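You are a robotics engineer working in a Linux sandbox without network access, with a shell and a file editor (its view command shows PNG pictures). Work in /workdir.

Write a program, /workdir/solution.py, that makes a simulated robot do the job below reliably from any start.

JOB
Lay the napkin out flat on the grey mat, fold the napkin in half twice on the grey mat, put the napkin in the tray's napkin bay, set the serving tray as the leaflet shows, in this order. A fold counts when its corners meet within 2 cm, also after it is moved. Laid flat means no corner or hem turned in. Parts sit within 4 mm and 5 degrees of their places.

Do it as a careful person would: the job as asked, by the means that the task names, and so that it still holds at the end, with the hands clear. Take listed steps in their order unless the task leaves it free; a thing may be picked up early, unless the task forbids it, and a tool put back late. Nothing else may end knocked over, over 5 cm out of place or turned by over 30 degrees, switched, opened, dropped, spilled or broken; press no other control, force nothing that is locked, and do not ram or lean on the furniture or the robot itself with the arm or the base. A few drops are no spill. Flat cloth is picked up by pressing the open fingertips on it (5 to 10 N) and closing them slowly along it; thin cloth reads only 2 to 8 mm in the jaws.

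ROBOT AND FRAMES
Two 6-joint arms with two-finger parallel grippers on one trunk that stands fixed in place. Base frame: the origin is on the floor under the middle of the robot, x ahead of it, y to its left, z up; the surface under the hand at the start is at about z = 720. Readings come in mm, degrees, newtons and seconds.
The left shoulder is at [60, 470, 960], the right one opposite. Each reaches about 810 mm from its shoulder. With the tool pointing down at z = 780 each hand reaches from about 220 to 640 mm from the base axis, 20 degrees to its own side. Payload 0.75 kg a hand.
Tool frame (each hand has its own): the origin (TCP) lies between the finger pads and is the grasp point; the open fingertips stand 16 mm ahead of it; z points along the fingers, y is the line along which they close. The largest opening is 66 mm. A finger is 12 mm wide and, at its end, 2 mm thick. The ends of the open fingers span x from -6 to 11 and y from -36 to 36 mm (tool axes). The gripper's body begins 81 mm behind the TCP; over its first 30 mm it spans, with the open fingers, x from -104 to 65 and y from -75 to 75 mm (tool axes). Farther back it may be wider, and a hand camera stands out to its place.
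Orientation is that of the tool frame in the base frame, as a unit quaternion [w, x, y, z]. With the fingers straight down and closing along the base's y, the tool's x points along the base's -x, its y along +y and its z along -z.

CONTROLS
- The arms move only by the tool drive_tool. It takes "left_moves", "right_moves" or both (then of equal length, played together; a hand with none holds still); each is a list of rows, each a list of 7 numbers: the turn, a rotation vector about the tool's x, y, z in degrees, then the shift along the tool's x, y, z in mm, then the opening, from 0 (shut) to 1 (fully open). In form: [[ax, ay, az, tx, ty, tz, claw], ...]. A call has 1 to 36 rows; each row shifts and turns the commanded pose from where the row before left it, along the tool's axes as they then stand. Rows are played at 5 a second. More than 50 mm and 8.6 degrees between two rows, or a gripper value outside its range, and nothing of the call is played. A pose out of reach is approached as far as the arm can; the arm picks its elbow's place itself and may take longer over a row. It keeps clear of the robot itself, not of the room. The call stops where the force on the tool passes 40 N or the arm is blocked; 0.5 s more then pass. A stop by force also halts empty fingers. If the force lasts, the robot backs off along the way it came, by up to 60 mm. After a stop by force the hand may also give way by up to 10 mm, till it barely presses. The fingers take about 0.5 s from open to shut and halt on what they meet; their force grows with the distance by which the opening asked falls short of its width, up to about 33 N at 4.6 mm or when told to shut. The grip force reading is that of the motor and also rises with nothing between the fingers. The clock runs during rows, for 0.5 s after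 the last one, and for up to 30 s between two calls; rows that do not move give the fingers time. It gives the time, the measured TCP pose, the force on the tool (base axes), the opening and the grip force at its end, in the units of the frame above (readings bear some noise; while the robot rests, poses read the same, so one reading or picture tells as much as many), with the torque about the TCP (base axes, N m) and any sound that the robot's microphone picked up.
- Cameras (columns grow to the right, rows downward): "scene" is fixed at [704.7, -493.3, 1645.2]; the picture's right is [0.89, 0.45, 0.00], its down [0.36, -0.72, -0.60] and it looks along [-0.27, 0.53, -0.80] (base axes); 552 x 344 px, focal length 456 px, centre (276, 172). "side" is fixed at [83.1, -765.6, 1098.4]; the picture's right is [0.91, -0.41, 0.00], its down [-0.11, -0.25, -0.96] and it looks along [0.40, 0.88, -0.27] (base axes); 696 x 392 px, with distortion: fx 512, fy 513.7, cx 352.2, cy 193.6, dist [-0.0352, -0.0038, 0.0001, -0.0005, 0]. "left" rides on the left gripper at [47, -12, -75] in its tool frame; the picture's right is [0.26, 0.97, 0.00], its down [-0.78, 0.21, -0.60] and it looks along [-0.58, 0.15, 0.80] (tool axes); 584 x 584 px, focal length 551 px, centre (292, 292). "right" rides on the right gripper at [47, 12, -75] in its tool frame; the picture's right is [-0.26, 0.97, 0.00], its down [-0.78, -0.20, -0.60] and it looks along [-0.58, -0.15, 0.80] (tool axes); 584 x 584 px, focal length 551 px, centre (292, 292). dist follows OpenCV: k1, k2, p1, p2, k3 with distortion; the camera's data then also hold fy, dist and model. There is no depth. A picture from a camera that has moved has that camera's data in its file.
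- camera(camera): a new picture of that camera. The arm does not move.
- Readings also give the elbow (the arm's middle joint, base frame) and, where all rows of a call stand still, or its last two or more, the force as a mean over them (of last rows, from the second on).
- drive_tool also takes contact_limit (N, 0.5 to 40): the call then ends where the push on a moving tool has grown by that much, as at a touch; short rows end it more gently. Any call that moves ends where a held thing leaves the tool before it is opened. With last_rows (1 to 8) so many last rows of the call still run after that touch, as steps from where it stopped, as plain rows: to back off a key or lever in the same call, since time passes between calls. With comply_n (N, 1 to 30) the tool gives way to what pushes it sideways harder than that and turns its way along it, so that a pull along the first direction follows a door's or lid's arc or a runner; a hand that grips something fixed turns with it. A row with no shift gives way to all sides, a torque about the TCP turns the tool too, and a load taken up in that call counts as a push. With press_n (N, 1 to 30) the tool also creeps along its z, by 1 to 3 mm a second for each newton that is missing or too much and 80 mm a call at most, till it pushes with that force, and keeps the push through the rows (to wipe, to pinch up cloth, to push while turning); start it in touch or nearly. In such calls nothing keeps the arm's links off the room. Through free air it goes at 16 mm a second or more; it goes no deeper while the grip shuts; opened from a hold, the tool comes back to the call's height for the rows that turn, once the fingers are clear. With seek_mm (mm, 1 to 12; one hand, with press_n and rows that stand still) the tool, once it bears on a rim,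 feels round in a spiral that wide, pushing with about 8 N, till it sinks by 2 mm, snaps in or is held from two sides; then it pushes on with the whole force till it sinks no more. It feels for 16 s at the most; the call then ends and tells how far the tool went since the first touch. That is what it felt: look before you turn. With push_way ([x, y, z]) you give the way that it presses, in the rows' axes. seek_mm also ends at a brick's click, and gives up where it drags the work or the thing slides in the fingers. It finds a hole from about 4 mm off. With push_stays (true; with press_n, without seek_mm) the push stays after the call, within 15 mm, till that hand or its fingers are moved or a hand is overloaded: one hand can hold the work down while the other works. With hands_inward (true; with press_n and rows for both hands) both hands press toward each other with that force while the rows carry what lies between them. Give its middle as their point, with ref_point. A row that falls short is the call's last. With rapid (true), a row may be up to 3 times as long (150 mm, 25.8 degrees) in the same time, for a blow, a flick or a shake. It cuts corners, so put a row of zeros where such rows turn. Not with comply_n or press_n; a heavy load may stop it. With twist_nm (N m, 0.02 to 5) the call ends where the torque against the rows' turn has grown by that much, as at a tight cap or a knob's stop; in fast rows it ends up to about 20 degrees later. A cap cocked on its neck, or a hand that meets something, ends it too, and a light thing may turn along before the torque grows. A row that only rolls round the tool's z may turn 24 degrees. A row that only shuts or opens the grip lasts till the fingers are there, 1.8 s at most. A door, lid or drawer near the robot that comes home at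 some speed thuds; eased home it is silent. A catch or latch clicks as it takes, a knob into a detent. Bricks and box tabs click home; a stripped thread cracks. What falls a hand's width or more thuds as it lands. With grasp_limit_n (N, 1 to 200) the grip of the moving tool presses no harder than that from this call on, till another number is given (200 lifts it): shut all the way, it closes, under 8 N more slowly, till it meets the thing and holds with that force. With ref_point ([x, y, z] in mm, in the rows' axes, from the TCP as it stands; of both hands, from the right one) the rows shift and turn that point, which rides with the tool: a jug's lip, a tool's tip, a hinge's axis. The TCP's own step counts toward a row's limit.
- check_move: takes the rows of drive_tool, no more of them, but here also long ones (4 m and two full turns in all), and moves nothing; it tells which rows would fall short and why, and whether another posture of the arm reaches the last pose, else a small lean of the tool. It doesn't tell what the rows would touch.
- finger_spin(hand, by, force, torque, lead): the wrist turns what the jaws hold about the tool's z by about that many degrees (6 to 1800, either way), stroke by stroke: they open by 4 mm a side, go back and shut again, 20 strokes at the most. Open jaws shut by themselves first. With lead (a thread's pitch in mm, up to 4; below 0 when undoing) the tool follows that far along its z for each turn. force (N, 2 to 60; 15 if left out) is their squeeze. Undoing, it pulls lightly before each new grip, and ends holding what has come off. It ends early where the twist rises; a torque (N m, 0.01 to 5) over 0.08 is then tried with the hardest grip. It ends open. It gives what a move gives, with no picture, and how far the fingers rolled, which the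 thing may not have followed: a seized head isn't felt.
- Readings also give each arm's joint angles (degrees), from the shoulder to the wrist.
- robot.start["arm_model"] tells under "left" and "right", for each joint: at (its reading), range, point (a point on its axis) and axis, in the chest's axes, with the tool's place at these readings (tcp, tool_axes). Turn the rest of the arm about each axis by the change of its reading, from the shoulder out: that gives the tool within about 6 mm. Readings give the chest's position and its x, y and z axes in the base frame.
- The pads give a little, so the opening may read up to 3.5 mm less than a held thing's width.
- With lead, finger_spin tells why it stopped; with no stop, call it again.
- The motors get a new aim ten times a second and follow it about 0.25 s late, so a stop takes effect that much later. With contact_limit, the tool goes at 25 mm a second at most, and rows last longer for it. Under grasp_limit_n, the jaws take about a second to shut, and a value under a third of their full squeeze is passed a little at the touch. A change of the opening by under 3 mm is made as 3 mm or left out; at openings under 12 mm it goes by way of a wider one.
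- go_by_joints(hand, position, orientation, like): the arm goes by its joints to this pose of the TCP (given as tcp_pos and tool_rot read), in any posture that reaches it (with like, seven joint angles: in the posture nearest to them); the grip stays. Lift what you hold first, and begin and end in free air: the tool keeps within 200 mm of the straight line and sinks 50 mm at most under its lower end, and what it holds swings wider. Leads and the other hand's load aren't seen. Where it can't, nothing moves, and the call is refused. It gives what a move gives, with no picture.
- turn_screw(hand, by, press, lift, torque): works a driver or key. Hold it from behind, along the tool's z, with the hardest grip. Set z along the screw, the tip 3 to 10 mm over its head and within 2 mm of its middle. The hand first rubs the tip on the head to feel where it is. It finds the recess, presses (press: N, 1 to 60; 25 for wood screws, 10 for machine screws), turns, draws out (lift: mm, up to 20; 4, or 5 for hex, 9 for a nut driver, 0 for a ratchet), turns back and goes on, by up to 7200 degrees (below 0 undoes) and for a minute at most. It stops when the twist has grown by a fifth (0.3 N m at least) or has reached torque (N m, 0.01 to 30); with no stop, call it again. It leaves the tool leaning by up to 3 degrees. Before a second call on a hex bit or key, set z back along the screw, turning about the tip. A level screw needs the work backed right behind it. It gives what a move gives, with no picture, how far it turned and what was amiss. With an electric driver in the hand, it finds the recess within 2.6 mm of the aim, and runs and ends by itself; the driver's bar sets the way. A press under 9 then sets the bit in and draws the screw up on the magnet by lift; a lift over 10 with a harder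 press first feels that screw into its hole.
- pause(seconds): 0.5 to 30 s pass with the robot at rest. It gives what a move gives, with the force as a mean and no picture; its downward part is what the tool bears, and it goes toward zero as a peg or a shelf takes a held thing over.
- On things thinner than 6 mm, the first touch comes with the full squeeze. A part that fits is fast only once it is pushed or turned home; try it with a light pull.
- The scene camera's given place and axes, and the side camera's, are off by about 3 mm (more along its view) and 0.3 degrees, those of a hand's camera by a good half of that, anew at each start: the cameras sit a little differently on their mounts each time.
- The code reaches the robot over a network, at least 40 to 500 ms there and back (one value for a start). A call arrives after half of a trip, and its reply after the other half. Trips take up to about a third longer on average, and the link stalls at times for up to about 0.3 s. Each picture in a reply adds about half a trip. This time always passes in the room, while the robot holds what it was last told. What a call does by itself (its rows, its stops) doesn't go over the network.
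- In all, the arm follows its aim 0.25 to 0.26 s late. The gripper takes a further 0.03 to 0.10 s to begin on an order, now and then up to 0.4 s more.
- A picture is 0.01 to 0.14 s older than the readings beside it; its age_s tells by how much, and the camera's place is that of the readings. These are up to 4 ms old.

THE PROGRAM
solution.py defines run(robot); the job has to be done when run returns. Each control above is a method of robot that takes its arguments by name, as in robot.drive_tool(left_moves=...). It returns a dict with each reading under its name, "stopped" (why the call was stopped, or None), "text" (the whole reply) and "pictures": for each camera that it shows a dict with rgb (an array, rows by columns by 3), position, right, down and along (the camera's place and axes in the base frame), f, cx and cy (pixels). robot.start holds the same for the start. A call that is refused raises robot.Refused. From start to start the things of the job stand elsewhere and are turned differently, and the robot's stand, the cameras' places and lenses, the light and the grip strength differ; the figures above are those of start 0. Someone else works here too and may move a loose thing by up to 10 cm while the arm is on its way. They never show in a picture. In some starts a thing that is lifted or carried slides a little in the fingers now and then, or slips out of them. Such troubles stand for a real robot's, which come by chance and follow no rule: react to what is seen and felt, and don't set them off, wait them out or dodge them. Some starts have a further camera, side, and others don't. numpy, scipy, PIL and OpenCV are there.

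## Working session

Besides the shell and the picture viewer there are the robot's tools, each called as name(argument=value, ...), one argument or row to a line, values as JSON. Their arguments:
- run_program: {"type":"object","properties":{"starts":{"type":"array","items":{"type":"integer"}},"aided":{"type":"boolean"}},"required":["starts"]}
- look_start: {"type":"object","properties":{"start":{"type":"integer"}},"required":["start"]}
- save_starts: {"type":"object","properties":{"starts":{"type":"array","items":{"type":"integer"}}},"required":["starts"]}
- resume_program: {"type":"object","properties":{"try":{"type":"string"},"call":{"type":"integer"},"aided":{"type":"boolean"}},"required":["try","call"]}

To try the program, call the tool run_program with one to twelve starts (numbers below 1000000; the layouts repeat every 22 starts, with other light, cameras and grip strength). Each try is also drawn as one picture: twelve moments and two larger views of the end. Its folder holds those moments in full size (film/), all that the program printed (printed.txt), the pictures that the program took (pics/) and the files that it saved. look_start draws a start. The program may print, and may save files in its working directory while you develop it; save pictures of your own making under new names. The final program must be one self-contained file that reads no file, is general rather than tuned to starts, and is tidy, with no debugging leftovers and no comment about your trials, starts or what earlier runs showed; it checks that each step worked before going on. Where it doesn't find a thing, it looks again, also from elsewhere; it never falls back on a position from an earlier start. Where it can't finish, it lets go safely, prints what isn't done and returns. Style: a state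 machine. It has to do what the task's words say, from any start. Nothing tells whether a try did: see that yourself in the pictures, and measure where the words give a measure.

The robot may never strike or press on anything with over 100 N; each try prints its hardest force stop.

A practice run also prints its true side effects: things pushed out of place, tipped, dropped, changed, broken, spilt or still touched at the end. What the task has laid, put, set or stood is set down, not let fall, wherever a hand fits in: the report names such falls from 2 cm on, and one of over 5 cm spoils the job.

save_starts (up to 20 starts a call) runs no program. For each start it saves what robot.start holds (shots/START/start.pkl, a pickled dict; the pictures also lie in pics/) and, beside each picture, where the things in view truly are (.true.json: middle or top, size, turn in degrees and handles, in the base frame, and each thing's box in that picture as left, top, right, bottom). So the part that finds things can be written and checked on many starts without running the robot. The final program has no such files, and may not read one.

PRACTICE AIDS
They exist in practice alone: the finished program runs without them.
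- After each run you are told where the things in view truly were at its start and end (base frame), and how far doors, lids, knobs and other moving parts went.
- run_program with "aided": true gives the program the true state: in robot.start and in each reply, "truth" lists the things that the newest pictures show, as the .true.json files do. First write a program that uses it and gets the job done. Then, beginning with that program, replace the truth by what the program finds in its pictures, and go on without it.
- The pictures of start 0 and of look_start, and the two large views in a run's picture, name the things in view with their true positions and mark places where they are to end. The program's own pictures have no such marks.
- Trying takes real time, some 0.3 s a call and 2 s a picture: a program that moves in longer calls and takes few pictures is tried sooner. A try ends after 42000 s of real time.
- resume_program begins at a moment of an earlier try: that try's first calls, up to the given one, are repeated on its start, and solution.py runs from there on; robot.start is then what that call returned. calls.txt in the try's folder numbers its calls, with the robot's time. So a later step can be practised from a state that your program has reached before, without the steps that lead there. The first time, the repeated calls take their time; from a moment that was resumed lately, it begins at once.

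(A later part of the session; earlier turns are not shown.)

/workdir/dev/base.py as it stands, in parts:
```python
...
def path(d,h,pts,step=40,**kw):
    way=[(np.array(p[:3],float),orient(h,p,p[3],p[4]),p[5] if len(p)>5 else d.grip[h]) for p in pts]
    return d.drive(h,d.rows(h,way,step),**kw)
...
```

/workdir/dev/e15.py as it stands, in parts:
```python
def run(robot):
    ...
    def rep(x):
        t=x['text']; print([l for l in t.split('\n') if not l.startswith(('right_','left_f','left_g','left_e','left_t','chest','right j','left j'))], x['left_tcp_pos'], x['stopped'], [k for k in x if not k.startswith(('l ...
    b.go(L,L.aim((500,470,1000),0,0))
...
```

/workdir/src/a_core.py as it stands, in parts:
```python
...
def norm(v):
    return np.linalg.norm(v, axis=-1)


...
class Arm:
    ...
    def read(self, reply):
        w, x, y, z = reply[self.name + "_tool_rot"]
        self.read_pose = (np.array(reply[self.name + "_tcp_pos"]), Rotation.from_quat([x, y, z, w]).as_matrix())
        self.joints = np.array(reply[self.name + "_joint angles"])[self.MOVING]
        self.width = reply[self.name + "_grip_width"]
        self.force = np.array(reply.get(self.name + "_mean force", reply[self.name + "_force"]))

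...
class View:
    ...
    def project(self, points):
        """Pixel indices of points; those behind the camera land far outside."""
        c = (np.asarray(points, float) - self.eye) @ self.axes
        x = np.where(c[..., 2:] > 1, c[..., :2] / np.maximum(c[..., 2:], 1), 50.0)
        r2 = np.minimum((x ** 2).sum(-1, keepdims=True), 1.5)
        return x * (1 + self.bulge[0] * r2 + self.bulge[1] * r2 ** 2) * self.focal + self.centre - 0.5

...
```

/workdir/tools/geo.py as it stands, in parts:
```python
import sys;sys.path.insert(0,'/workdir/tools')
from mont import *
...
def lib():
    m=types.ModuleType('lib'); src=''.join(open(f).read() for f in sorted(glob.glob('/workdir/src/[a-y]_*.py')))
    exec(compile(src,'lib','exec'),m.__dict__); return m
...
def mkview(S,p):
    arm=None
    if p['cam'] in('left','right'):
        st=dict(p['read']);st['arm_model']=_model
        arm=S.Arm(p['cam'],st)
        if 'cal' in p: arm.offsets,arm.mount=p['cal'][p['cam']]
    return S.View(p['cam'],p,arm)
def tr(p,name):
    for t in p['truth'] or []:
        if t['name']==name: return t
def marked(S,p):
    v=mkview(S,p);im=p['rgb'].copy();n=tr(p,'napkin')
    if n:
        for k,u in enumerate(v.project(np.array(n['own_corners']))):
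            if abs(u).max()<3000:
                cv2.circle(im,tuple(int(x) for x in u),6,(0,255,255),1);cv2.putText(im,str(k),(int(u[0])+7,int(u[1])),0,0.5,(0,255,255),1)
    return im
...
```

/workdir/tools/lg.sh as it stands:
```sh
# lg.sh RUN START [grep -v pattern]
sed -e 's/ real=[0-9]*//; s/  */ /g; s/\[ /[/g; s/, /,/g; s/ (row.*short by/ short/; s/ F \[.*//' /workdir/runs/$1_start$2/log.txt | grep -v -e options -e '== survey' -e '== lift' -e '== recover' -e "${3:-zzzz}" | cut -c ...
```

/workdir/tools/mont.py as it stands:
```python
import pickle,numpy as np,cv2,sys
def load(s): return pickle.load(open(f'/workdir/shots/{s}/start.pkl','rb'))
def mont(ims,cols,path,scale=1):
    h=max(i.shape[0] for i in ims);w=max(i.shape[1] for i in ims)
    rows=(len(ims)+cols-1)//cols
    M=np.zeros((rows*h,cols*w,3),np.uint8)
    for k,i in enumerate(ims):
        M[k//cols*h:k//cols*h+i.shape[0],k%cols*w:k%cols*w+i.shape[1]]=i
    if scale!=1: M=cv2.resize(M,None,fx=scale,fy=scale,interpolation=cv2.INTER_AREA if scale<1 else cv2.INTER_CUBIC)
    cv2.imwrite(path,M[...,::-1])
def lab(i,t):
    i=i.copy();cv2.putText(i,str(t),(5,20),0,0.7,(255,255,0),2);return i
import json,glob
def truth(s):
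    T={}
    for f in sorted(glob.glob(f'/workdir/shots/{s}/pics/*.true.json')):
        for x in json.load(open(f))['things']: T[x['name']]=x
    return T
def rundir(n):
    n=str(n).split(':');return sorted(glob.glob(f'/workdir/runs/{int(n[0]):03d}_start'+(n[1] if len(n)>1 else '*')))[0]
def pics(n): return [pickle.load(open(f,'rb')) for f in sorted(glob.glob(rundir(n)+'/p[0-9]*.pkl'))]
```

run_program(
  starts=[0,2,4,5,6,8,11,14,16,19],
  aided=true,
)

```text
start 0: the program ran to its end; ended at 121 s after 61 calls; force stops 0; side effects: table napkin is still touched; picture: runs/110_start0/film.png
truly, at the start (base frame, mm): napkin middle [333.0, 119.0, 747.0], its own corners [[267.0, 235.0, 727.0], [263.0, 62.0, 727.0], [325.0, 111.0, 797.0], [442.0, 194.0, 727.0]], 21% lying open; grey mat top [468.0, 520.0, 720.0], turned -90.0 degrees; serving tray middle [363.0, 120.0, 730.0], turned -102.0 degrees; oil cruet middle [547.0, -129.0, 767.0], turned -163.0 degrees; yellow stopper middle [545.0, -200.0, 733.0], turned -137.0 degrees; salt pot middle [290.0, -90.0, 743.0], turned 93.0 degrees; blue lid middle [442.0, -228.0, 732.0], turned -61.0 degrees; oregano pot middle [417.0, -126.0, 743.0], turned -5.0 degrees; green lid middle [299.0, -188.0, 732.0], turned -81.0 degrees; pepper pot middle [219.0, -120.0, 743.0], turned 157.0 degrees; black lid middle [228.0, -198.0, 732.0], turned -110.0 degrees; caper jar middle [393.0, -375.0, 753.0], turned -90.0 degrees; olive oil tin middle [262.0, -375.0, 740.0], turned 0.0 degrees; sea salt box middle [483.0, -370.0, 740.0], turned -86.0 degrees; tray leaflet middle [732.0, -8.0, 853.0], turned -90.0 degrees
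truly, at the end (base frame, mm): napkin middle [553.0, 321.0, 752.0], its own corners [[725.0, 512.0, 721.0], [555.0, 223.0, 734.0], [448.0, 196.0, 896.0], [475.0, 352.0, 721.0]], 32% lying open; grey mat top [468.0, 520.0, 720.0], turned -90.0 degrees; tray's napkin bay top [324.0, 128.0, 726.0], turned -102.0 degrees; serving tray middle [363.0, 120.0, 730.0], turned -102.0 degrees; oil cruet middle [547.0, -129.0, 767.0], turned -163.0 degrees; yellow stopper middle [545.0, -200.0, 733.0], turned -137.0 degrees; salt pot middle [290.0, -90.0, 743.0], turned 93.0 degrees; blue lid middle [442.0, -228.0, 732.0], turned -61.0 degrees; oregano pot middle [417.0, -126.0, 743.0], turned -5.0 degrees; green lid middle [299.0, -188.0, 732.0], turned -81.0 degrees; pepper pot middle [219.0, -120.0, 743.0], turned 157.0 degrees; black lid middle [228.0, -198.0, 732.0], turned -110.0 degrees; tray leaflet middle [732.0, -8.0, 853.0], turned -90.0 degrees; folded t-shirt middle [371.0, 949.0, 751.0], turned -89.0 degrees
truly, parts that move: brown carton left bottom flap turns from 90 (shut) to 0 (open) degrees: 0 at the start, 0 to 0 on the way, 0 at the end; brown carton left wall turns from 90 (shut) to 0 (open) degrees: 2 at the start, 2 to 2 on the way, 2 at the end; brown carton left top flap turns from 90 (shut) to 0 (open) degrees: 0 at the start, 0 to 0 on the way, 0 at the end
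take_neighbour: no neighbouring corner lies bare
recover: the right hand cannot reach [474. 171. 820.]
recover: the right hand cannot reach [474. 171. 820.]
recover: the right hand cannot reach [474. 171. 820.]

start 2: the program ran to its end; ended at 418 s after 241 calls; force stops 0; side effects: none; picture: runs/110_start2/film.png
truly, at the start (base frame, mm): napkin middle [377.0, 9.0, 747.0], its own corners [[279.0, 99.0, 727.0], [327.0, -67.0, 727.0], [372.0, -1.0, 797.0], [459.0, 113.0, 727.0]], 21% lying open; grey mat top [518.0, 370.0, 720.0], turned -90.0 degrees; tray's napkin bay top [365.0, 15.0, 726.0], turned -85.0 degrees; serving tray middle [405.0, 19.0, 730.0], turned -85.0 degrees; oil cruet middle [614.0, -340.0, 767.0], turned 10.0 degrees; yellow stopper middle [484.0, -372.0, 733.0], turned -84.0 degrees; salt pot middle [437.0, -308.0, 743.0], turned -108.0 degrees; blue lid middle [602.0, -227.0, 732.0], turned 139.0 degrees; oregano pot middle [411.0, -233.0, 743.0], turned -101.0 degrees; green lid middle [367.0, -326.0, 732.0], turned -93.0 degrees; pepper pot middle [277.0, -239.0, 743.0], turned -108.0 degrees; black lid middle [281.0, -336.0, 732.0], turned 110.0 degrees; caper jar middle [443.0, -525.0, 753.0], turned -90.0 degrees; olive oil tin middle [312.0, -525.0, 740.0], turned 0.0 degrees; sea salt box middle [533.0, -520.0, 740.0], turned -86.0 degrees
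truly, at the end (base frame, mm): napkin middle [373.0, 282.0, 727.0], its own corners [[459.0, 373.0, 723.0], [451.0, 369.0, 722.0], [447.0, 396.0, 727.0], [458.0, 349.0, 721.0]], 27% lying open; grey mat top [518.0, 370.0, 720.0], turned -90.0 degrees; tray's napkin bay top [365.0, 15.0, 726.0], turned -85.0 degrees; serving tray middle [405.0, 19.0, 730.0], turned -85.0 degrees; oil cruet middle [614.0, -340.0, 767.0], turned 10.0 degrees; yellow stopper middle [484.0, -372.0, 733.0], turned -84.0 degrees; salt pot middle [437.0, -308.0, 743.0], turned -108.0 degrees; blue lid middle [602.0, -227.0, 732.0], turned 139.0 degrees; oregano pot middle [411.0, -233.0, 743.0], turned -101.0 degrees; green lid middle [367.0, -326.0, 732.0], turned -93.0 degrees; pepper pot middle [277.0, -239.0, 743.0], turned -108.0 degrees; black lid middle [281.0, -336.0, 732.0], turned 110.0 degrees; olive oil tin middle [312.0, -525.0, 740.0], turned 0.0 degrees; caper jar middle [443.0, -525.0, 753.0], turned -90.0 degrees
truly, parts that move: brown carton left bottom flap turns from 90 (shut) to 0 (open) degrees: 0 at the start, 0 to 0 on the way, 0 at the end

start 4: the program ran to its end; ended at 553 s after 278 calls; force stops 0; side effects: table napkin is still touched; picture: runs/110_start4/film.png
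truly, at the start (base frame, mm): napkin middle [427.0, -72.0, 747.0], its own corners [[335.0, 25.0, 727.0], [371.0, -144.0, 727.0], [421.0, -82.0, 797.0], [515.0, 26.0, 727.0]], 21% lying open; grey mat top [568.0, 320.0, 720.0], turned -90.0 degrees; tray's napkin bay top [416.0, -65.0, 726.0], turned -89.0 degrees; serving tray middle [456.0, -64.0, 730.0], turned -89.0 degrees; oil cruet middle [547.0, -326.0, 767.0], turned 22.0 degrees; yellow stopper middle [668.0, -422.0, 733.0], turned 81.0 degrees; salt pot middle [651.0, -262.0, 743.0], turned -116.0 degrees; blue lid middle [530.0, -399.0, 732.0], turned -116.0 degrees; oregano pot middle [452.0, -319.0, 743.0], turned -77.0 degrees; green lid middle [449.0, -405.0, 732.0], turned 171.0 degrees; pepper pot middle [307.0, -300.0, 743.0], turned -66.0 degrees; black lid middle [336.0, -386.0, 732.0], turned 149.0 degrees; olive oil tin middle [362.0, -575.0, 740.0], turned 0.0 degrees; caper jar middle [493.0, -575.0, 753.0], turned -90.0 degrees
truly, at the end (base frame, mm): napkin middle [335.0, -100.0, 1327.0], its own corners [[362.0, -140.0, 1092.0], [281.0, -149.0, 1271.0], [308.0, -132.0, 1546.0], [297.0, -169.0, 1240.0]], 8% lying open; grey mat top [568.0, 320.0, 720.0], turned -90.0 degrees; tray's napkin bay top [416.0, -65.0, 726.0], turned -89.0 degrees; serving tray middle [456.0, -64.0, 730.0], turned -89.0 degrees; oil cruet middle [547.0, -326.0, 767.0], turned 22.0 degrees; yellow stopper middle [668.0, -422.0, 733.0], turned 81.0 degrees; salt pot middle [651.0, -262.0, 743.0], turned -116.0 degrees; blue lid middle [530.0, -399.0, 732.0], turned -116.0 degrees; oregano pot middle [452.0, -319.0, 743.0], turned -77.0 degrees; green lid middle [449.0, -405.0, 732.0], turned 171.0 degrees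; pepper pot middle [307.0, -300.0, 743.0], turned -66.0 degrees; black lid middle [336.0, -386.0, 732.0], turned 149.0 degrees
truly, parts that move: brown carton left wall turns from 90 (shut) to 0 (open) degrees: 2 at the start, 2 to 2 on the way, 2 at the end
take_neighbour: no neighbouring corner lies bare
lift_napkin: the fingers gathered no cloth
spread: the napkin does not lie flat
{arm: self.route(arm, *way) for arm, way in stops.items()}, **options)
  File "solution.py", line 440, in follow
    return self.drive(aims, **options)
           ~~~~~~~~~~^^^^^^^^^^^^^^^^^
  File "solution.py", line 401, in drive
    reply = self.take(self.robot.drive_tool(**moves, **options))
                      ~~~~~~~~~~~~~~~~~~~~~^^^^^^^^^^^^^^^^^^^^
  File "solution.py", line 1352, in call
    if time.time() - _D.t0 > O('real', 2400): raise SystemError('out of real time')
                                              ^^^^^^^^^^^^^^^^^^^^^^^^^^^^^^^^^^^^^
SystemError: out of real time

start 5: the program ran to its end; ended at 530 s after 308 calls; force stops 0; side effects: table napkin is still touched; picture: runs/110_start5/film.png
truly, at the start (base frame, mm): napkin middle [413.0, 162.0, 747.0], its own corners [[318.0, 256.0, 727.0], [360.0, 88.0, 727.0], [408.0, 152.0, 797.0], [498.0, 263.0, 727.0]], 21% lying open; grey mat top [568.0, 520.0, 720.0], turned -90.0 degrees; tray's napkin bay top [402.0, 168.0, 726.0], turned -87.0 degrees; serving tray middle [442.0, 171.0, 730.0], turned -87.0 degrees; oil cruet middle [634.0, -120.0, 767.0], turned 153.0 degrees; yellow stopper middle [432.0, -130.0, 733.0], turned -69.0 degrees; salt pot middle [583.0, -38.0, 743.0], turned 175.0 degrees; blue lid middle [636.0, -201.0, 732.0], turned 127.0 degrees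; oregano pot middle [492.0, -119.0, 743.0], turned -176.0 degrees; green lid middle [548.0, -208.0, 732.0], turned 102.0 degrees; pepper pot middle [337.0, -48.0, 743.0], turned -107.0 degrees; black lid middle [348.0, -145.0, 732.0], turned -71.0 degrees; olive oil tin middle [362.0, -375.0, 740.0], turned 0.0 degrees; caper jar middle [493.0, -375.0, 753.0], turned -90.0 degrees
truly, at the end (base frame, mm): napkin middle [473.0, 271.0, 744.0], its own corners [[298.0, 198.0, 845.0], [421.0, 491.0, 744.0], [706.0, 378.0, 729.0], [540.0, 53.0, 741.0]], 77% lying open; grey mat top [568.0, 520.0, 720.0], turned -90.0 degrees; tray's napkin bay top [402.0, 168.0, 726.0], turned -87.0 degrees; serving tray middle [442.0, 171.0, 730.0], turned -87.0 degrees; oil cruet middle [634.0, -120.0, 767.0], turned 153.0 degrees; yellow stopper middle [432.0, -130.0, 733.0], turned -69.0 degrees; salt pot middle [583.0, -38.0, 743.0], turned 175.0 degrees; blue lid middle [636.0, -201.0, 732.0], turned 127.0 degrees; oregano pot middle [492.0, -119.0, 743.0], turned -176.0 degrees; green lid middle [548.0, -208.0, 732.0], turned 102.0 degrees; pepper pot middle [337.0, -48.0, 743.0], turned -107.0 degrees; black lid middle [348.0, -145.0, 732.0], turned -71.0 degrees
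truly, parts that move: brown carton left bottom flap turns from 90 (shut) to 0 (open) degrees: 0 at the start, 0 to 0 on the way, 0 at the end; brown carton left wall turns from 90 (shut) to 0 (open) degrees: 2 at the start, 2 to 2 on the way, 2 at the end; brown carton left top flap turns from 90 (shut) to 0 (open) degrees: 0 at the start, 0 to 0 on the way, 0 at the end; brown carton front bottom flap turns from 90 (shut) to 0 (open) degrees: 0 at the start, 0 to 0 on the way, 0 at the end
take_other_hem: the fingers gathered no cloth
spread: the napkin does not lie flat
body, 'scene', tag)
             ~~~^^^^^^^^^^^^^^^^^^^^^^^
  File "solution.py", line 1376, in pic
    _D.tag = tag; v = b.view(cam); _D.tag = ''; return v
                      ~~~~~~^^^^^
  File "solution.py", line 381, in view
    return View(name, self.robot.camera(camera=name)["pictures"][name], arm)
                      ~~~~~~~~~~~~~~~~~^^^^^^^^^^^^^
  File "solution.py", line 1352, in call
    if time.time() - _D.t0 > O('real', 2400): raise SystemError('out of real time')
                                              ^^^^^^^^^^^^^^^^^^^^^^^^^^^^^^^^^^^^^
SystemError: out of real time

start 6: the program ran to its end; ended at 448 s after 236 calls; force stops 0; side effects: none; picture: runs/110_start6/film.png
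truly, at the start (base frame, mm): napkin middle [356.0, -28.0, 747.0], its own corners [[263.0, 68.0, 727.0], [301.0, -100.0, 727.0], [350.0, -38.0, 797.0], [444.0, 70.0, 727.0]], 21% lying open; grey mat top [518.0, 370.0, 720.0], turned -90.0 degrees; tray's napkin bay top [345.0, -21.0, 726.0], turned -89.0 degrees; serving tray middle [385.0, -20.0, 730.0], turned -89.0 degrees; oil cruet middle [603.0, -199.0, 767.0], turned 83.0 degrees; yellow stopper middle [549.0, -279.0, 733.0], turned 86.0 degrees; salt pot middle [442.0, -247.0, 743.0], turned -38.0 degrees; blue lid middle [480.0, -364.0, 732.0], turned -91.0 degrees; oregano pot middle [357.0, -249.0, 743.0], turned -5.0 degrees; green lid middle [341.0, -349.0, 732.0], turned -11.0 degrees; pepper pot middle [275.0, -221.0, 743.0], turned 3.0 degrees; black lid middle [250.0, -316.0, 732.0], turned 95.0 degrees; caper jar middle [443.0, -525.0, 753.0], turned -90.0 degrees; olive oil tin middle [312.0, -525.0, 740.0], turned 0.0 degrees; sea salt box middle [533.0, -520.0, 740.0], turned -86.0 degrees; shipping label middle [593.0, -645.0, 795.0], turned -90.0 degrees
truly, at the end (base frame, mm): napkin middle [375.0, 295.0, 732.0], its own corners [[427.0, 355.0, 732.0], [454.0, 322.0, 724.0], [312.0, 291.0, 721.0], [317.0, 460.0, 728.0]], 27% lying open; grey mat top [518.0, 370.0, 720.0], turned -90.0 degrees; tray's napkin bay top [345.0, -21.0, 726.0], turned -89.0 degrees; serving tray middle [385.0, -20.0, 730.0], turned -89.0 degrees; oil cruet middle [603.0, -199.0, 767.0], turned 83.0 degrees; yellow stopper middle [549.0, -279.0, 733.0], turned 86.0 degrees; salt pot middle [442.0, -247.0, 743.0], turned -38.0 degrees; blue lid middle [480.0, -364.0, 732.0], turned -91.0 degrees; oregano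 pot middle [357.0, -249.0, 743.0], turned -5.0 degrees; green lid middle [341.0, -349.0, 732.0], turned -11.0 degrees; pepper pot middle [275.0, -221.0, 743.0], turned 3.0 degrees; black lid middle [250.0, -316.0, 732.0], turned 95.0 degrees; olive oil tin middle [312.0, -525.0, 740.0], turned 0.0 degrees; caper jar middle [443.0, -525.0, 753.0], turned -90.0 degrees
truly, parts that move: brown carton left wall turns from 90 (shut) to 0 (open) degrees: 2 at the start, 2 to 2 on the way, 2 at the end

start 8: the program ran to its end; ended at 126 s after 63 calls; force stops 0; side effects: table napkin is still touched; picture: runs/110_start8/film.png
truly, at the start (base frame, mm): napkin middle [412.0, 164.0, 747.0], its own corners [[314.0, 253.0, 727.0], [363.0, 88.0, 727.0], [407.0, 153.0, 797.0], [493.0, 268.0, 727.0]], 21% lying open; grey mat top [518.0, 570.0, 720.0], turned -90.0 degrees; tray's napkin bay top [401.0, 170.0, 726.0], turned -85.0 degrees; serving tray middle [441.0, 173.0, 730.0], turned -85.0 degrees; oil cruet middle [500.0, -188.0, 767.0], turned -46.0 degrees; yellow stopper middle [632.0, -152.0, 733.0], turned -135.0 degrees; salt pot middle [408.0, -65.0, 743.0], turned 65.0 degrees; blue lid middle [351.0, -159.0, 732.0], turned -94.0 degrees; oregano pot middle [621.0, -63.0, 743.0], turned 3.0 degrees; green lid middle [309.0, -61.0, 732.0], turned -52.0 degrees; pepper pot middle [534.0, -86.0, 743.0], turned 80.0 degrees; black lid middle [277.0, -147.0, 732.0], turned -53.0 degrees; caper jar middle [443.0, -325.0, 753.0], turned -90.0 degrees; olive oil tin middle [312.0, -325.0, 740.0], turned 0.0 degrees; sea salt box middle [533.0, -320.0, 740.0], turned -86.0 degrees
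truly, at the end (base frame, mm): napkin middle [558.0, 335.0, 758.0], its own corners [[717.0, 525.0, 752.0], [561.0, 239.0, 756.0], [457.0, 192.0, 898.0], [491.0, 364.0, 722.0]], 29% lying open; grey mat top [518.0, 570.0, 720.0], turned -90.0 degrees; tray's napkin bay top [401.0, 169.0, 726.0], turned -85.0 degrees; serving tray middle [440.0, 173.0, 730.0], turned -85.0 degrees; oil cruet middle [500.0, -188.0, 767.0], turned -46.0 degrees; yellow stopper middle [632.0, -152.0, 733.0], turned -135.0 degrees; salt pot middle [408.0, -65.0, 743.0], turned 65.0 degrees; blue lid middle [351.0, -159.0, 732.0], turned -94.0 degrees; oregano pot middle [621.0, -63.0, 743.0], turned 3.0 degrees; green lid middle [309.0, -61.0, 732.0], turned -52.0 degrees; pepper pot middle [534.0, -86.0, 743.0], turned 80.0 degrees; black lid middle [277.0, -147.0, 732.0], turned -53.0 degrees; tray leaflet middle [776.0, 40.0, 853.0], turned -90.0 degrees
truly, parts that move: brown carton left bottom flap turns from 90 (shut) to 0 (open) degrees: 0 at the start, 0 to 0 on the way, 0 at the end; brown carton left wall turns from 90 (shut) to 0 (open) degrees: 2 at the start, 2 to 2 on the way, 2 at the end
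take_neighbour: no neighbouring corner lies bare
recover: the right hand cannot reach [475. 173. 820.]
recover: the right hand cannot reach [475. 173. 820.]
recover: the right hand cannot reach [475. 173. 820.]

start 11: the program ran to its end; ended at 444 s after 193 calls; force stops 0; side effects: table napkin is still touched; picture: runs/110_start11/film.png
truly, at the start (base frame, mm): napkin middle [454.0, 46.0, 747.0], its own corners [[362.0, 143.0, 727.0], [399.0, -26.0, 727.0], [448.0, 36.0, 797.0], [542.0, 145.0, 727.0]], 21% lying open; grey mat top [568.0, 420.0, 720.0], turned -90.0 degrees; serving tray middle [483.0, 54.0, 730.0], turned -89.0 degrees; oil cruet middle [561.0, -192.0, 767.0], turned -93.0 degrees; yellow stopper middle [673.0, -303.0, 733.0], turned -124.0 degrees; salt pot middle [477.0, -245.0, 743.0], turned -82.0 degrees; blue lid middle [478.0, -318.0, 732.0], turned 104.0 degrees; oregano pot middle [471.0, -167.0, 743.0], turned -83.0 degrees; green lid middle [338.0, -212.0, 732.0], turned -68.0 degrees; pepper pot middle [560.0, -287.0, 743.0], turned -101.0 degrees; black lid middle [368.0, -304.0, 732.0], turned -111.0 degrees; brown carton back bottom flap middle [331.0, -815.0, 731.0], turned to 0.0 degrees (shut 90.0, open 0.0); brown carton front bottom flap middle [331.0, -675.0, 722.0], turned to 0.0 degrees (shut 90.0, open 0.0); brown carton left bottom flap middle [335.0, -640.0, 728.0], turned to 0.0 degrees (shut 90.0, open 0.0); brown carton back wall middle [418.0, -815.0, 731.0], turned to 178.0 degrees (shut 90.0, open 0.0); brown carton left wall middle [418.0, -640.0, 728.0], turned to 2.0 degrees (shut 90.0, open 0.0)
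truly, at the end (base frame, mm): napkin middle [510.0, 245.0, 757.0], its own corners [[652.0, 441.0, 737.0], [384.0, 293.0, 723.0], [407.0, 95.0, 920.0], [441.0, 293.0, 721.0]], 29% lying open; grey mat top [568.0, 420.0, 720.0], turned -90.0 degrees; tray's napkin bay top [443.0, 53.0, 726.0], turned -89.0 degrees; serving tray middle [483.0, 54.0, 730.0], turned -89.0 degrees; oil cruet middle [561.0, -192.0, 767.0], turned -93.0 degrees; yellow stopper middle [673.0, -303.0, 733.0], turned -124.0 degrees; salt pot middle [477.0, -245.0, 743.0], turned -82.0 degrees; blue lid middle [478.0, -318.0, 732.0], turned 104.0 degrees; oregano pot middle [471.0, -167.0, 743.0], turned -83.0 degrees; green lid middle [338.0, -212.0, 732.0], turned -68.0 degrees; pepper pot middle [560.0, -287.0, 743.0], turned -101.0 degrees; black lid middle [368.0, -304.0, 732.0], turned -111.0 degrees; tray leaflet middle [814.0, -105.0, 853.0], turned -89.0 degrees
truly, parts that move: brown carton back bottom flap turns from 90 (shut) to 0 (open) degrees: 0 at the start, 0 to 0 on the way, 0 at the end; brown carton front bottom flap turns from 90 (shut) to 0 (open) degrees: 0 at the start, 0 to 0 on the way, 0 at the end; brown carton left bottom flap turns from 90 (shut) to 0 (open) degrees: 0 at the start, 0 to 0 on the way, 0 at the end; brown carton back wall turns from 90 (shut) to 0 (open) degrees: 178 at the start, 178 to 178 on the way, 178 at the end; brown carton left wall turns from 90 (shut) to 0 (open) degrees: 2 at the start, 2 to 2 on the way, 2 at the end; brown carton left top flap turns from 90 (shut) to 0 (open) degrees: 0 at the start, 0 to 0 on the way, 0 at the end
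take_neighbour: no neighbouring corner lies bare
take_neighbour: no neighbouring corner lies bare
mmand[0] + step, turn(np.clip(twist, -3, 3)) @ arm.command[1], arm.opening)]}):
       ~~~~~~~~~~^^^^^^^^^^^^^^^^^^^^^^^^^^^^^^^^^^^^^^^^^^^^^^^^^^^^^^^^^^^^^^^^^^^^^^^^^^^^^^^^^^^^^^^^^^^^^
  File "solution.py", line 401, in drive
    reply = self.take(self.robot.drive_tool(**moves, **options))
                      ~~~~~~~~~~~~~~~~~~~~~^^^^^^^^^^^^^^^^^^^^
  File "solution.py", line 1352, in call
    if time.time() - _D.t0 > O('real', 2400): raise SystemError('out of real time')
                                              ^^^^^^^^^^^^^^^^^^^^^^^^^^^^^^^^^^^^^
SystemError: out of real time

start 14: the program ran to its end; ended at 350 s after 200 calls; force stops 0; side effects: none; picture: runs/110_start14/film.png
truly, at the start (base frame, mm): napkin middle [415.0, 73.0, 747.0], its own corners [[334.0, 179.0, 727.0], [352.0, 7.0, 727.0], [408.0, 63.0, 797.0], [513.0, 160.0, 727.0]], 21% lying open; grey mat top [568.0, 420.0, 720.0], turned -90.0 degrees; serving tray middle [444.0, 77.0, 730.0], turned -95.0 degrees; oil cruet middle [549.0, -239.0, 767.0], turned 122.0 degrees; yellow stopper middle [370.0, -237.0, 733.0], turned -101.0 degrees; salt pot middle [639.0, -277.0, 743.0], turned -172.0 degrees; blue lid middle [523.0, -317.0, 732.0], turned 49.0 degrees; oregano pot middle [388.0, -354.0, 743.0], turned 141.0 degrees; green lid middle [445.0, -208.0, 732.0], turned -121.0 degrees; pepper pot middle [307.0, -213.0, 743.0], turned -80.0 degrees; black lid middle [313.0, -289.0, 732.0], turned -73.0 degrees; olive oil tin middle [362.0, -475.0, 740.0], turned 0.0 degrees; caper jar middle [493.0, -475.0, 753.0], turned -90.0 degrees; sea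 salt box middle [583.0, -470.0, 740.0], turned -86.0 degrees
truly, at the end (base frame, mm): napkin middle [422.0, 394.0, 728.0], its own corners [[531.0, 419.0, 721.0], [381.0, 559.0, 721.0], [352.0, 484.0, 721.0], [511.0, 423.0, 721.0]], 33% lying open; grey mat top [568.0, 420.0, 720.0], turned -90.0 degrees; tray's napkin bay top [405.0, 81.0, 726.0], turned -95.0 degrees; serving tray middle [444.0, 77.0, 730.0], turned -95.0 degrees; oil cruet middle [549.0, -239.0, 767.0], turned 122.0 degrees; yellow stopper middle [370.0, -237.0, 733.0], turned -101.0 degrees; salt pot middle [639.0, -277.0, 743.0], turned -172.0 degrees; blue lid middle [523.0, -317.0, 732.0], turned 49.0 degrees; oregano pot middle [388.0, -354.0, 743.0], turned 141.0 degrees; green lid middle [445.0, -208.0, 732.0], turned -121.0 degrees; pepper pot middle [307.0, -213.0, 743.0], turned -80.0 degrees; black lid middle [313.0, -289.0, 732.0], turned -73.0 degrees; olive oil tin middle [362.0, -475.0, 740.0], turned 0.0 degrees; caper jar middle [493.0, -475.0, 753.0], turned -90.0 degrees; folded t-shirt middle [471.0, 849.0, 751.0], turned -89.0 degrees; folded t-shirt middle [468.0, 852.0, 730.0], turned -91.0 degrees
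truly, parts that move: brown carton left bottom flap turns from 90 (shut) to 0 (open) degrees: 0 at the start, 0 to 0 on the way, 0 at the end; brown carton left wall turns from 90 (shut) to 0 (open) degrees: 2 at the start, 2 to 2 on the way, 2 at the end

start 16: the program ran to its end; ended at 332 s after 158 calls; force stops 0; side effects: table napkin is still touched; picture: runs/110_start16/film.png
truly, at the start (base frame, mm): napkin middle [386.0, 42.0, 747.0], its own corners [[327.0, 162.0, 727.0], [312.0, -10.0, 727.0], [378.0, 35.0, 797.0], [499.0, 110.0, 727.0]], 21% lying open; grey mat top [518.0, 370.0, 720.0], turned -90.0 degrees; serving tray middle [416.0, 41.0, 730.0], turned -106.0 degrees; oil cruet middle [466.0, -344.0, 767.0], turned 120.0 degrees; yellow stopper middle [559.0, -166.0, 733.0], turned -94.0 degrees; salt pot middle [438.0, -250.0, 743.0], turned -107.0 degrees; blue lid middle [533.0, -250.0, 732.0], turned -52.0 degrees; oregano pot middle [287.0, -196.0, 743.0], turned -33.0 degrees; green lid middle [370.0, -372.0, 732.0], turned -28.0 degrees; pepper pot middle [351.0, -292.0, 743.0], turned 155.0 degrees; black lid middle [265.0, -325.0, 732.0], turned -116.0 degrees; olive oil tin middle [312.0, -525.0, 740.0], turned 0.0 degrees; caper jar middle [443.0, -525.0, 753.0], turned -90.0 degrees; sea salt box middle [533.0, -520.0, 740.0], turned -86.0 degrees
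truly, at the end (base frame, mm): napkin middle [499.0, 230.0, 756.0], its own corners [[647.0, 407.0, 721.0], [437.0, 327.0, 724.0], [388.0, 100.0, 897.0], [358.0, 263.0, 721.0]], 37% lying open; grey mat top [518.0, 370.0, 720.0], turned -90.0 degrees; tray's napkin bay top [378.0, 52.0, 726.0], turned -106.0 degrees; serving tray middle [417.0, 41.0, 730.0], turned -106.0 degrees; oil cruet middle [466.0, -344.0, 767.0], turned 120.0 degrees; yellow stopper middle [559.0, -166.0, 733.0], turned -94.0 degrees; salt pot middle [438.0, -250.0, 743.0], turned -107.0 degrees; blue lid middle [533.0, -250.0, 732.0], turned -52.0 degrees; oregano pot middle [287.0, -196.0, 743.0], turned -33.0 degrees; green lid middle [370.0, -372.0, 732.0], turned -28.0 degrees; pepper pot middle [351.0, -292.0, 743.0], turned 155.0 degrees; black lid middle [265.0, -325.0, 732.0], turned -116.0 degrees; tray leaflet middle [776.0, -168.0, 853.0], turned -89.0 degrees
take_hem: the fingers missed the hanging napkin
take_neighbour: no neighbouring corner lies bare
take_neighbour: no neighbouring corner lies bare
take_neighbour: no neighbouring corner lies bare

start 19: the program ran to its end; ended at 338 s after 164 calls; force stops 0; side effects: none; picture: runs/110_start19/film.png
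truly, at the start (base frame, mm): napkin middle [420.0, 146.0, 747.0], its own corners [[342.0, 254.0, 727.0], [356.0, 82.0, 727.0], [413.0, 136.0, 797.0], [521.0, 231.0, 727.0]], 21% lying open; grey mat top [568.0, 520.0, 720.0], turned -90.0 degrees; tray's napkin bay top [410.0, 154.0, 726.0], turned -97.0 degrees; serving tray middle [450.0, 149.0, 730.0], turned -97.0 degrees; oil cruet middle [643.0, -55.0, 767.0], turned 118.0 degrees; yellow stopper middle [480.0, -200.0, 733.0], turned 96.0 degrees; salt pot middle [551.0, -117.0, 743.0], turned -176.0 degrees; blue lid middle [619.0, -153.0, 732.0], turned 159.0 degrees; oregano pot middle [432.0, -135.0, 743.0], turned -17.0 degrees; green lid middle [403.0, -212.0, 732.0], turned -81.0 degrees; pepper pot middle [362.0, -96.0, 743.0], turned -104.0 degrees; black lid middle [310.0, -164.0, 732.0], turned 85.0 degrees
truly, at the end (base frame, mm): napkin middle [426.0, 467.0, 732.0], its own corners [[505.0, 531.0, 722.0], [439.0, 595.0, 721.0], [361.0, 467.0, 721.0], [511.0, 503.0, 721.0]], 28% lying open; grey mat top [568.0, 520.0, 720.0], turned -90.0 degrees; tray's napkin bay top [411.0, 154.0, 726.0], turned -97.0 degrees; serving tray middle [450.0, 150.0, 730.0], turned -97.0 degrees; oil cruet middle [643.0, -55.0, 767.0], turned 118.0 degrees; yellow stopper middle [480.0, -200.0, 733.0], turned 96.0 degrees; salt pot middle [551.0, -117.0, 743.0], turned -176.0 degrees; blue lid middle [619.0, -153.0, 732.0], turned 159.0 degrees; oregano pot middle [432.0, -135.0, 743.0], turned -17.0 degrees; green lid middle [403.0, -212.0, 732.0], turned -81.0 degrees; pepper pot middle [362.0, -96.0, 743.0], turned -104.0 degrees; black lid middle [310.0, -164.0, 732.0], turned 85.0 degrees; olive oil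 tin middle [362.0, -375.0, 740.0], turned 0.0 degrees; caper jar middle [493.0, -375.0, 753.0], turned -90.0 degrees; brown carton left wall middle [418.0, -540.0, 728.0], turned to 2.0 degrees (shut 90.0, open 0.0)
truly, parts that move: brown carton left bottom flap turns from 90 (shut) to 0 (open) degrees: 0 at the start, 0 to 0 on the way, 0 at the end; brown carton left wall turns from 90 (shut) to 0 (open) degrees: 2 at the start, 2 to 2 on the way, 2 at the end; brown carton left top flap turns from 90 (shut) to 0 (open) degrees: 0 at the start, 0 to 0 on the way, 0 at the end
```

```bash
cd /workdir; for s in 2 6 14 19; do echo "-- $s"; sh tools/lg.sh 110 $s | sed -n '/sides/,$p' | grep -E "NAP|sides|pull|stripe|corners|closed|pinch " | grep -v seen | cut -c1-150 | tail -16; done
```

```text
-- 2
[153] pull [408. 502. 721.] [-73.9 55.1 0. ] swing 2
[164] sides [378.1 377. 380.1 377.4] cuts [7. 9. 4. 5.]
[176] pinch [473.3 221.2 723.2] tips [0.4 -0.4 -0.1] w 2.2
[177] pinched NAP [[695,556,721],[321,580,730],[306,210,723],[632,197,742]] open 0.95 top 742.0
[185] closed right [467.3 154.9 826.7] lean 68.5 side 21.7 yaw 74.8 w 1.8
[189] corners [678.1 441.8 721. ] [308.5 465.8 721. ] 370
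[189] stripe -4.1 0.016 0.037
[195] pinch [494.3 468.6 720.7] tips [-0.1 0.9 -0. ] w 2.2
[196] pinched NAP [[665,441,721],[328,466,727],[368,156,721],[553,160,741]] open 0.69 top 857.0
[199] hang1 NAP [[731,398,753],[709,396,750],[573,57,772],[578,61,771]] open 0.12 top 953.0
[201] laid1 NAP [[624,414,721],[617,406,721],[427,96,732],[431,98,733]] open 0.44 top 835.0
[212] pull [540. 330. 721.] [97.9 124.1 0. ] swing 10
[229] pinch [546.7 399.3 720.8] tips [1.2 3.6 0. ] w 2.2
[230] pinched NAP [[705,498,723],[702,492,721],[539,203,725],[551,222,737]] open 0.43 top 753.0
[233] hang2 NAP [[447,590,761],[442,577,765],[452,558,740],[445,547,770]] open 0.08 top 956.0
[241] square NAP [[459,373,723],[451,369,722],[447,396,727],[458,349,721]] open 0.27 top 757.0
-- 6
[165] sides [374.2 372.4 376.1 377.2] cuts [7. 6. 9. 8.]
[171] pinch [463.7 174.9 725.1] tips [0.5 -1.7 -0. ] w 2.3
[172] pinched NAP [[721,476,721],[609,121,721],[282,197,721],[363,559,721]] open 0.95 top 735.0
[180] closed right [457.8 161.2 824.9] lean 68.6 side 21.1 yaw 74.8 w 1.7
[184] corners [719.2 417.2 721. ] [353.2 495.9 721. ] 374
[184] stripe 0.6 0.037 0.038
[190] pinch [539.2 470.4 723.2] tips [-0.1 -1. 0. ] w 2.1
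[191] pinched NAP [[687,427,721],[532,119,721],[347,123,721],[361,497,721]] open 0.71 top 855.0
[194] hang1 NAP [[701,417,748],[559,78,758],[547,70,759],[700,408,744]] open 0.09 top 944.0
[196] laid1 NAP [[607,428,721],[421,114,744],[418,113,746],[600,422,721]] open 0.44 top 827.0
[207] pull [578. 416. 721.] [23.5 95.7 0. ] swing 6
[224] pinch [482.6 375. 723.1] tips [0.6 0.8 -0.1] w 9.5
[225] pinched NAP [[619,490,721],[480,198,721],[472,187,721],[616,487,721]] open 0.45 top 755.0
[228] hang2 NAP [[422,530,742],[434,496,766],[332,378,721],[462,596,725]] open 0.19 top 947.0
[236] square NAP [[427,355,732],[454,322,724],[312,291,721],[317,460,728]] open 0.27 top 768.0
-- 14
[112] sides [368.7 378.4 378.9 380.1] cuts [6. 3. 7. 5.]
[124] pinch [512.6 240.5 724.6] tips [1. -0.3 0.3] w 2.3
[125] pinched NAP [[755,566,721],[386,616,721],[345,249,726],[676,203,729]] open 0.95 top 735.0
[133] closed right [492. 137.7 821.8] lean 69.4 side 18.2 yaw 69.9 w 2.3
[137] corners [728.9 408.4 721. ] [371.7 462.1 721. ] 361
[137] stripe -10.8 0.016 0.037
[155] pinch [553.3 450.1 722.1] tips [0. -1. 0.1] w 2.5
[156] pinched NAP [[696,438,721],[369,462,721],[433,194,727],[535,205,736]] open 0.63 top 857.0
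[159] hang1 NAP [[693,422,761],[684,398,735],[574,60,789],[605,187,829]] open 0.12 top 972.0
[161] laid1 NAP [[604,445,721],[614,411,721],[419,104,729],[448,230,734]] open 0.44 top 837.0
[170] pull [534. 326. 721.] [151. 150.5 0. ] swing 12
[188] pinch [595.3 434. 722.7] tips [3.4 0.7 -0.1] w 1.7
[189] pinched NAP [[747,529,722],[758,539,721],[570,231,722],[614,366,721]] open 0.44 top 761.0
[192] hang2 NAP [[505,662,776],[503,692,721],[381,496,722],[501,612,772]] open 0.19 top 943.0
[200] square NAP [[531,419,721],[381,559,721],[352,484,721],[511,423,721]] open 0.33 top 761.0
-- 19
[95] sides [373.6 369.9 377.3 364.7] cuts [5. 6. 6. 6.]
[101] pinch [514.5 319.1 723. ] tips [2.1 -1.2 -0.1] w 1.9
[102] pinched NAP [[757,641,721],[396,689,725],[346,319,722],[681,275,723]] open 0.95 top 736.0
[110] closed right [483.4 146.6 827.5] lean 69.6 side 18.4 yaw 70.4 w 2.4
[114] corners [699.9 440.9 721. ] [365. 473. 721.] 336
[114] stripe 12.4 0.031 0.034
[120] pinch [532.5 457.6 720.4] tips [-0.1 -0.5 -0.2] w 2.4
[121] pinched NAP [[685,444,721],[381,474,727],[439,181,727],[559,205,741]] open 0.63 top 860.0
[124] hang1 NAP [[715,418,772],[696,409,770],[579,60,778],[578,88,788]] open 0.1 top 961.0
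[126] laid1 NAP [[609,438,724],[601,425,721],[426,101,727],[424,135,729]] open 0.43 top 835.0
[135] pull [556. 430. 721.] [33.7 240.8 0. ] swing 13
[152] pinch [489.9 520.2 720.5] tips [0.7 1.4 0.1] w 10.1
[153] pinched NAP [[636,647,722],[633,639,721],[507,322,721],[509,341,725]] open 0.44 top 745.0
[156] hang2 NAP [[496,702,746],[494,743,721],[376,569,721],[475,680,758]] open 0.16 top 948.0
[164] square NAP [[505,531,722],[439,595,721],[361,467,721],[511,503,721]] open 0.28 top 770.0
```

```bash
cd /workdir && python3 tools/st.py "[('110:%d'%s,st,k) for st,k in (('spread',-1),('settle_strip',0),('settle_strip',-1),('check_square',0)) for s in (2,6,14,19)]" 300 "(200,800,100,700)" 4
```

```text
(no output)
```

View /workdir/view/m.png

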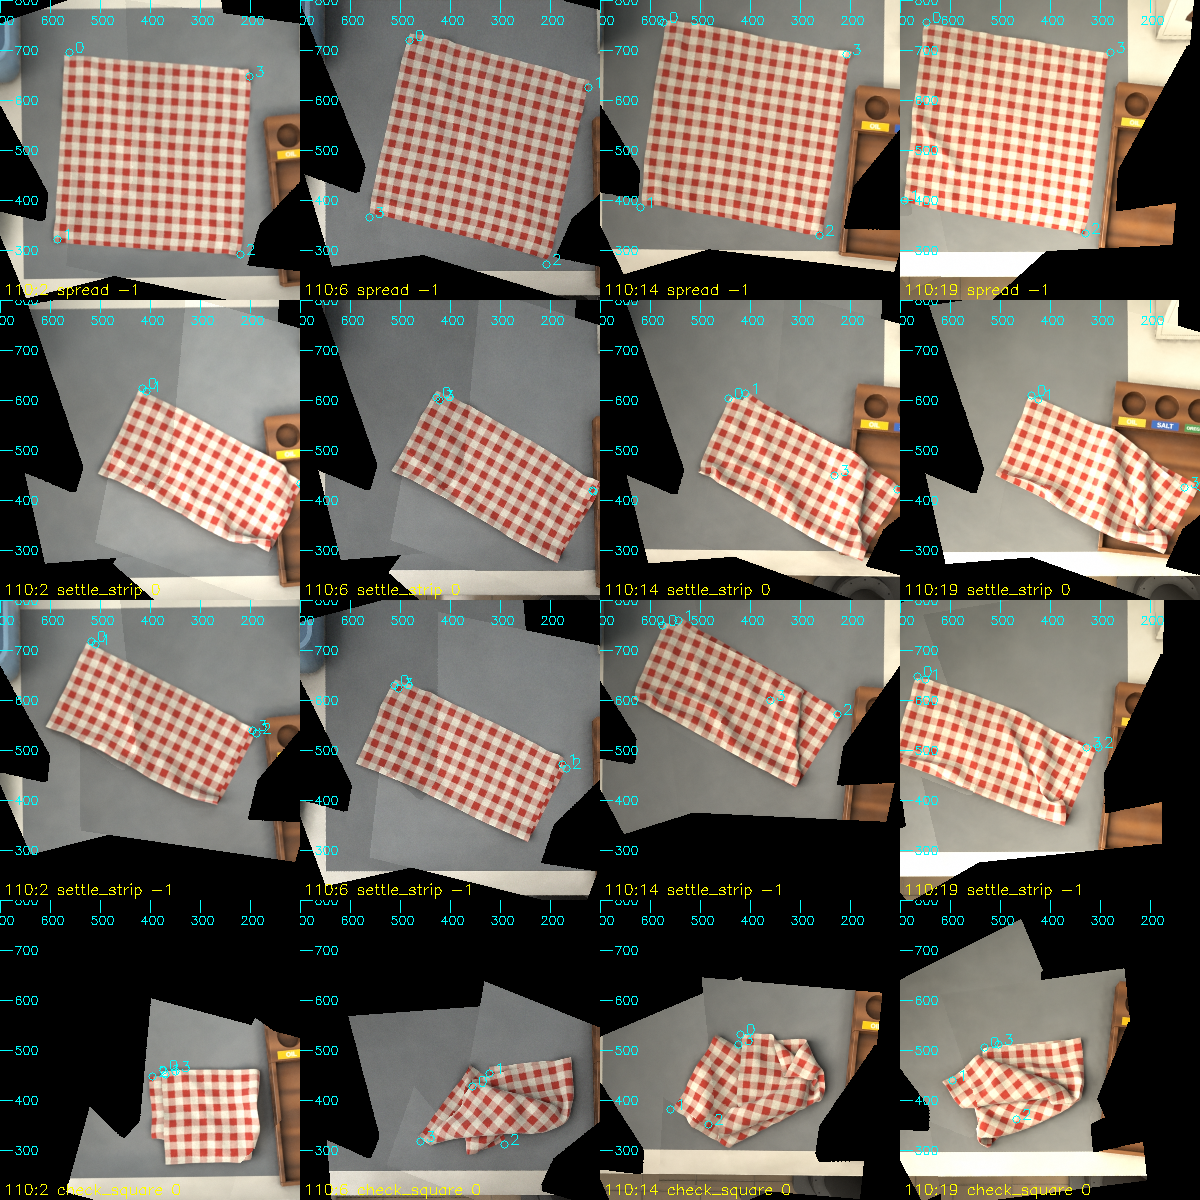

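```bash
cd /workdir && python3 - <<'E'
import re
for s,c in ((2,229),(6,224),(19,152)):
    t=open(f'runs/110_start{s}/text.txt').read()
    for k in range(c-2,c+3):
        m=re.search(r'--- %d (.*?)\n(.*?)(?=\n--- )'%k,t,re.S)
        b=m[2]; g=lambda n:(re.search(n+r': (.*)',b) or [0,''])[1]
        if 'drive' in m[1]: print(s,k,m[1][10:],g('left_tcp_pos'),'F',g('left_force'),'w',g('left_grip_width'),g('left_grip_force'))
E
python3 - <<'E'
import sys;sys.path.insert(0,'/workdir/tools')
from geo import *
S=lib();ims=[];N=300
for tag,k,W in (('pinched',2,300),('hang2',0,420)):
  for r in ('110:2','110:6','110:14','110:19'):
    p=[p for p in pics(r) if p['tag']==tag][-1];v=mkview(S,p);C=np.array(p['read']['left_tcp_pos'])-[0,0,0 if tag=='pinched' else 120];c=v.project(C);w=W*v.focal[0]/np.linalg.norm(C-v.eye);s=N/w
    im=cv2.warpAffine(p['rgb'],np.array([[s,0,N/2-s*c[0]],[0,s,N/2-s*c[1]]]),(N,N),flags=cv2.INTER_CUBIC);n=tr(p,'napkin')
    for j,q in enumerate(v.project(np.array(n['own_corners']))):
        q=((q-c)*s+N/2).astype(int);cv2.circle(im,tuple(map(int,q)),3,(0,255,255),1);cv2.putText(im,str(j),(int(q[0])+4,int(q[1])),0,0.45,(0,255,255),1)
    ims.append(im)
mont(ims,4,'/workdir/view/m.png')
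E
```

```text
2 227  [('left_moves', 3)] [548.3, 391.4, 737.6] F [-3.5, 1.3, 7.8] w 63.6 0.3
2 228  [('left_moves', 1)] [548.6, 391.4, 737.5] F [-1.2, 0.5, 9.4] w 63.6 0.2
2 229  [('left_moves', 16)] [550.4, 395.2, 737.5] F [1.1, 0.5, 10.3] w 2.2 32.3
2 231  [('left_moves', 24)] [375.5, 581.2, 945.7] F [8.0, 2.4, 0.4] w 2.2 33.6
6 222  [('left_moves', 3)] [470.6, 377.5, 737.6] F [-1.8, 1.1, 11.1] w 63.6 0.1
6 223  [('left_moves', 1)] [470.5, 377.6, 737.5] F [-2.2, 1.0, 10.6] w 63.6 0.0
6 224  [('left_moves', 16)] [471.4, 378.7, 737.4] F [2.1, -0.5, 11.0] w 9.5 25.2
6 226  [('left_moves', 21)] [381.7, 533.4, 947.0] F [6.8, 1.1, -0.8] w 8.9 24.5
19 150  [('left_moves', 3)] [490.2, 519.1, 737.9] F [-0.8, -1.0, 7.2] w 66.0 0.1
19 151  [('left_moves', 1)] [490.5, 519.2, 737.7] F [1.8, 1.5, 13.3] w 66.0 0.3
19 152  [('left_moves', 16)] [492.0, 519.6, 737.8] F [-1.9, 0.6, 10.7] w 10.1 22.3
19 154  [('left_moves', 22)] [425.1, 710.7, 947.3] F [-5.9, -5.1, -1.4] w 9.1 19.7
```

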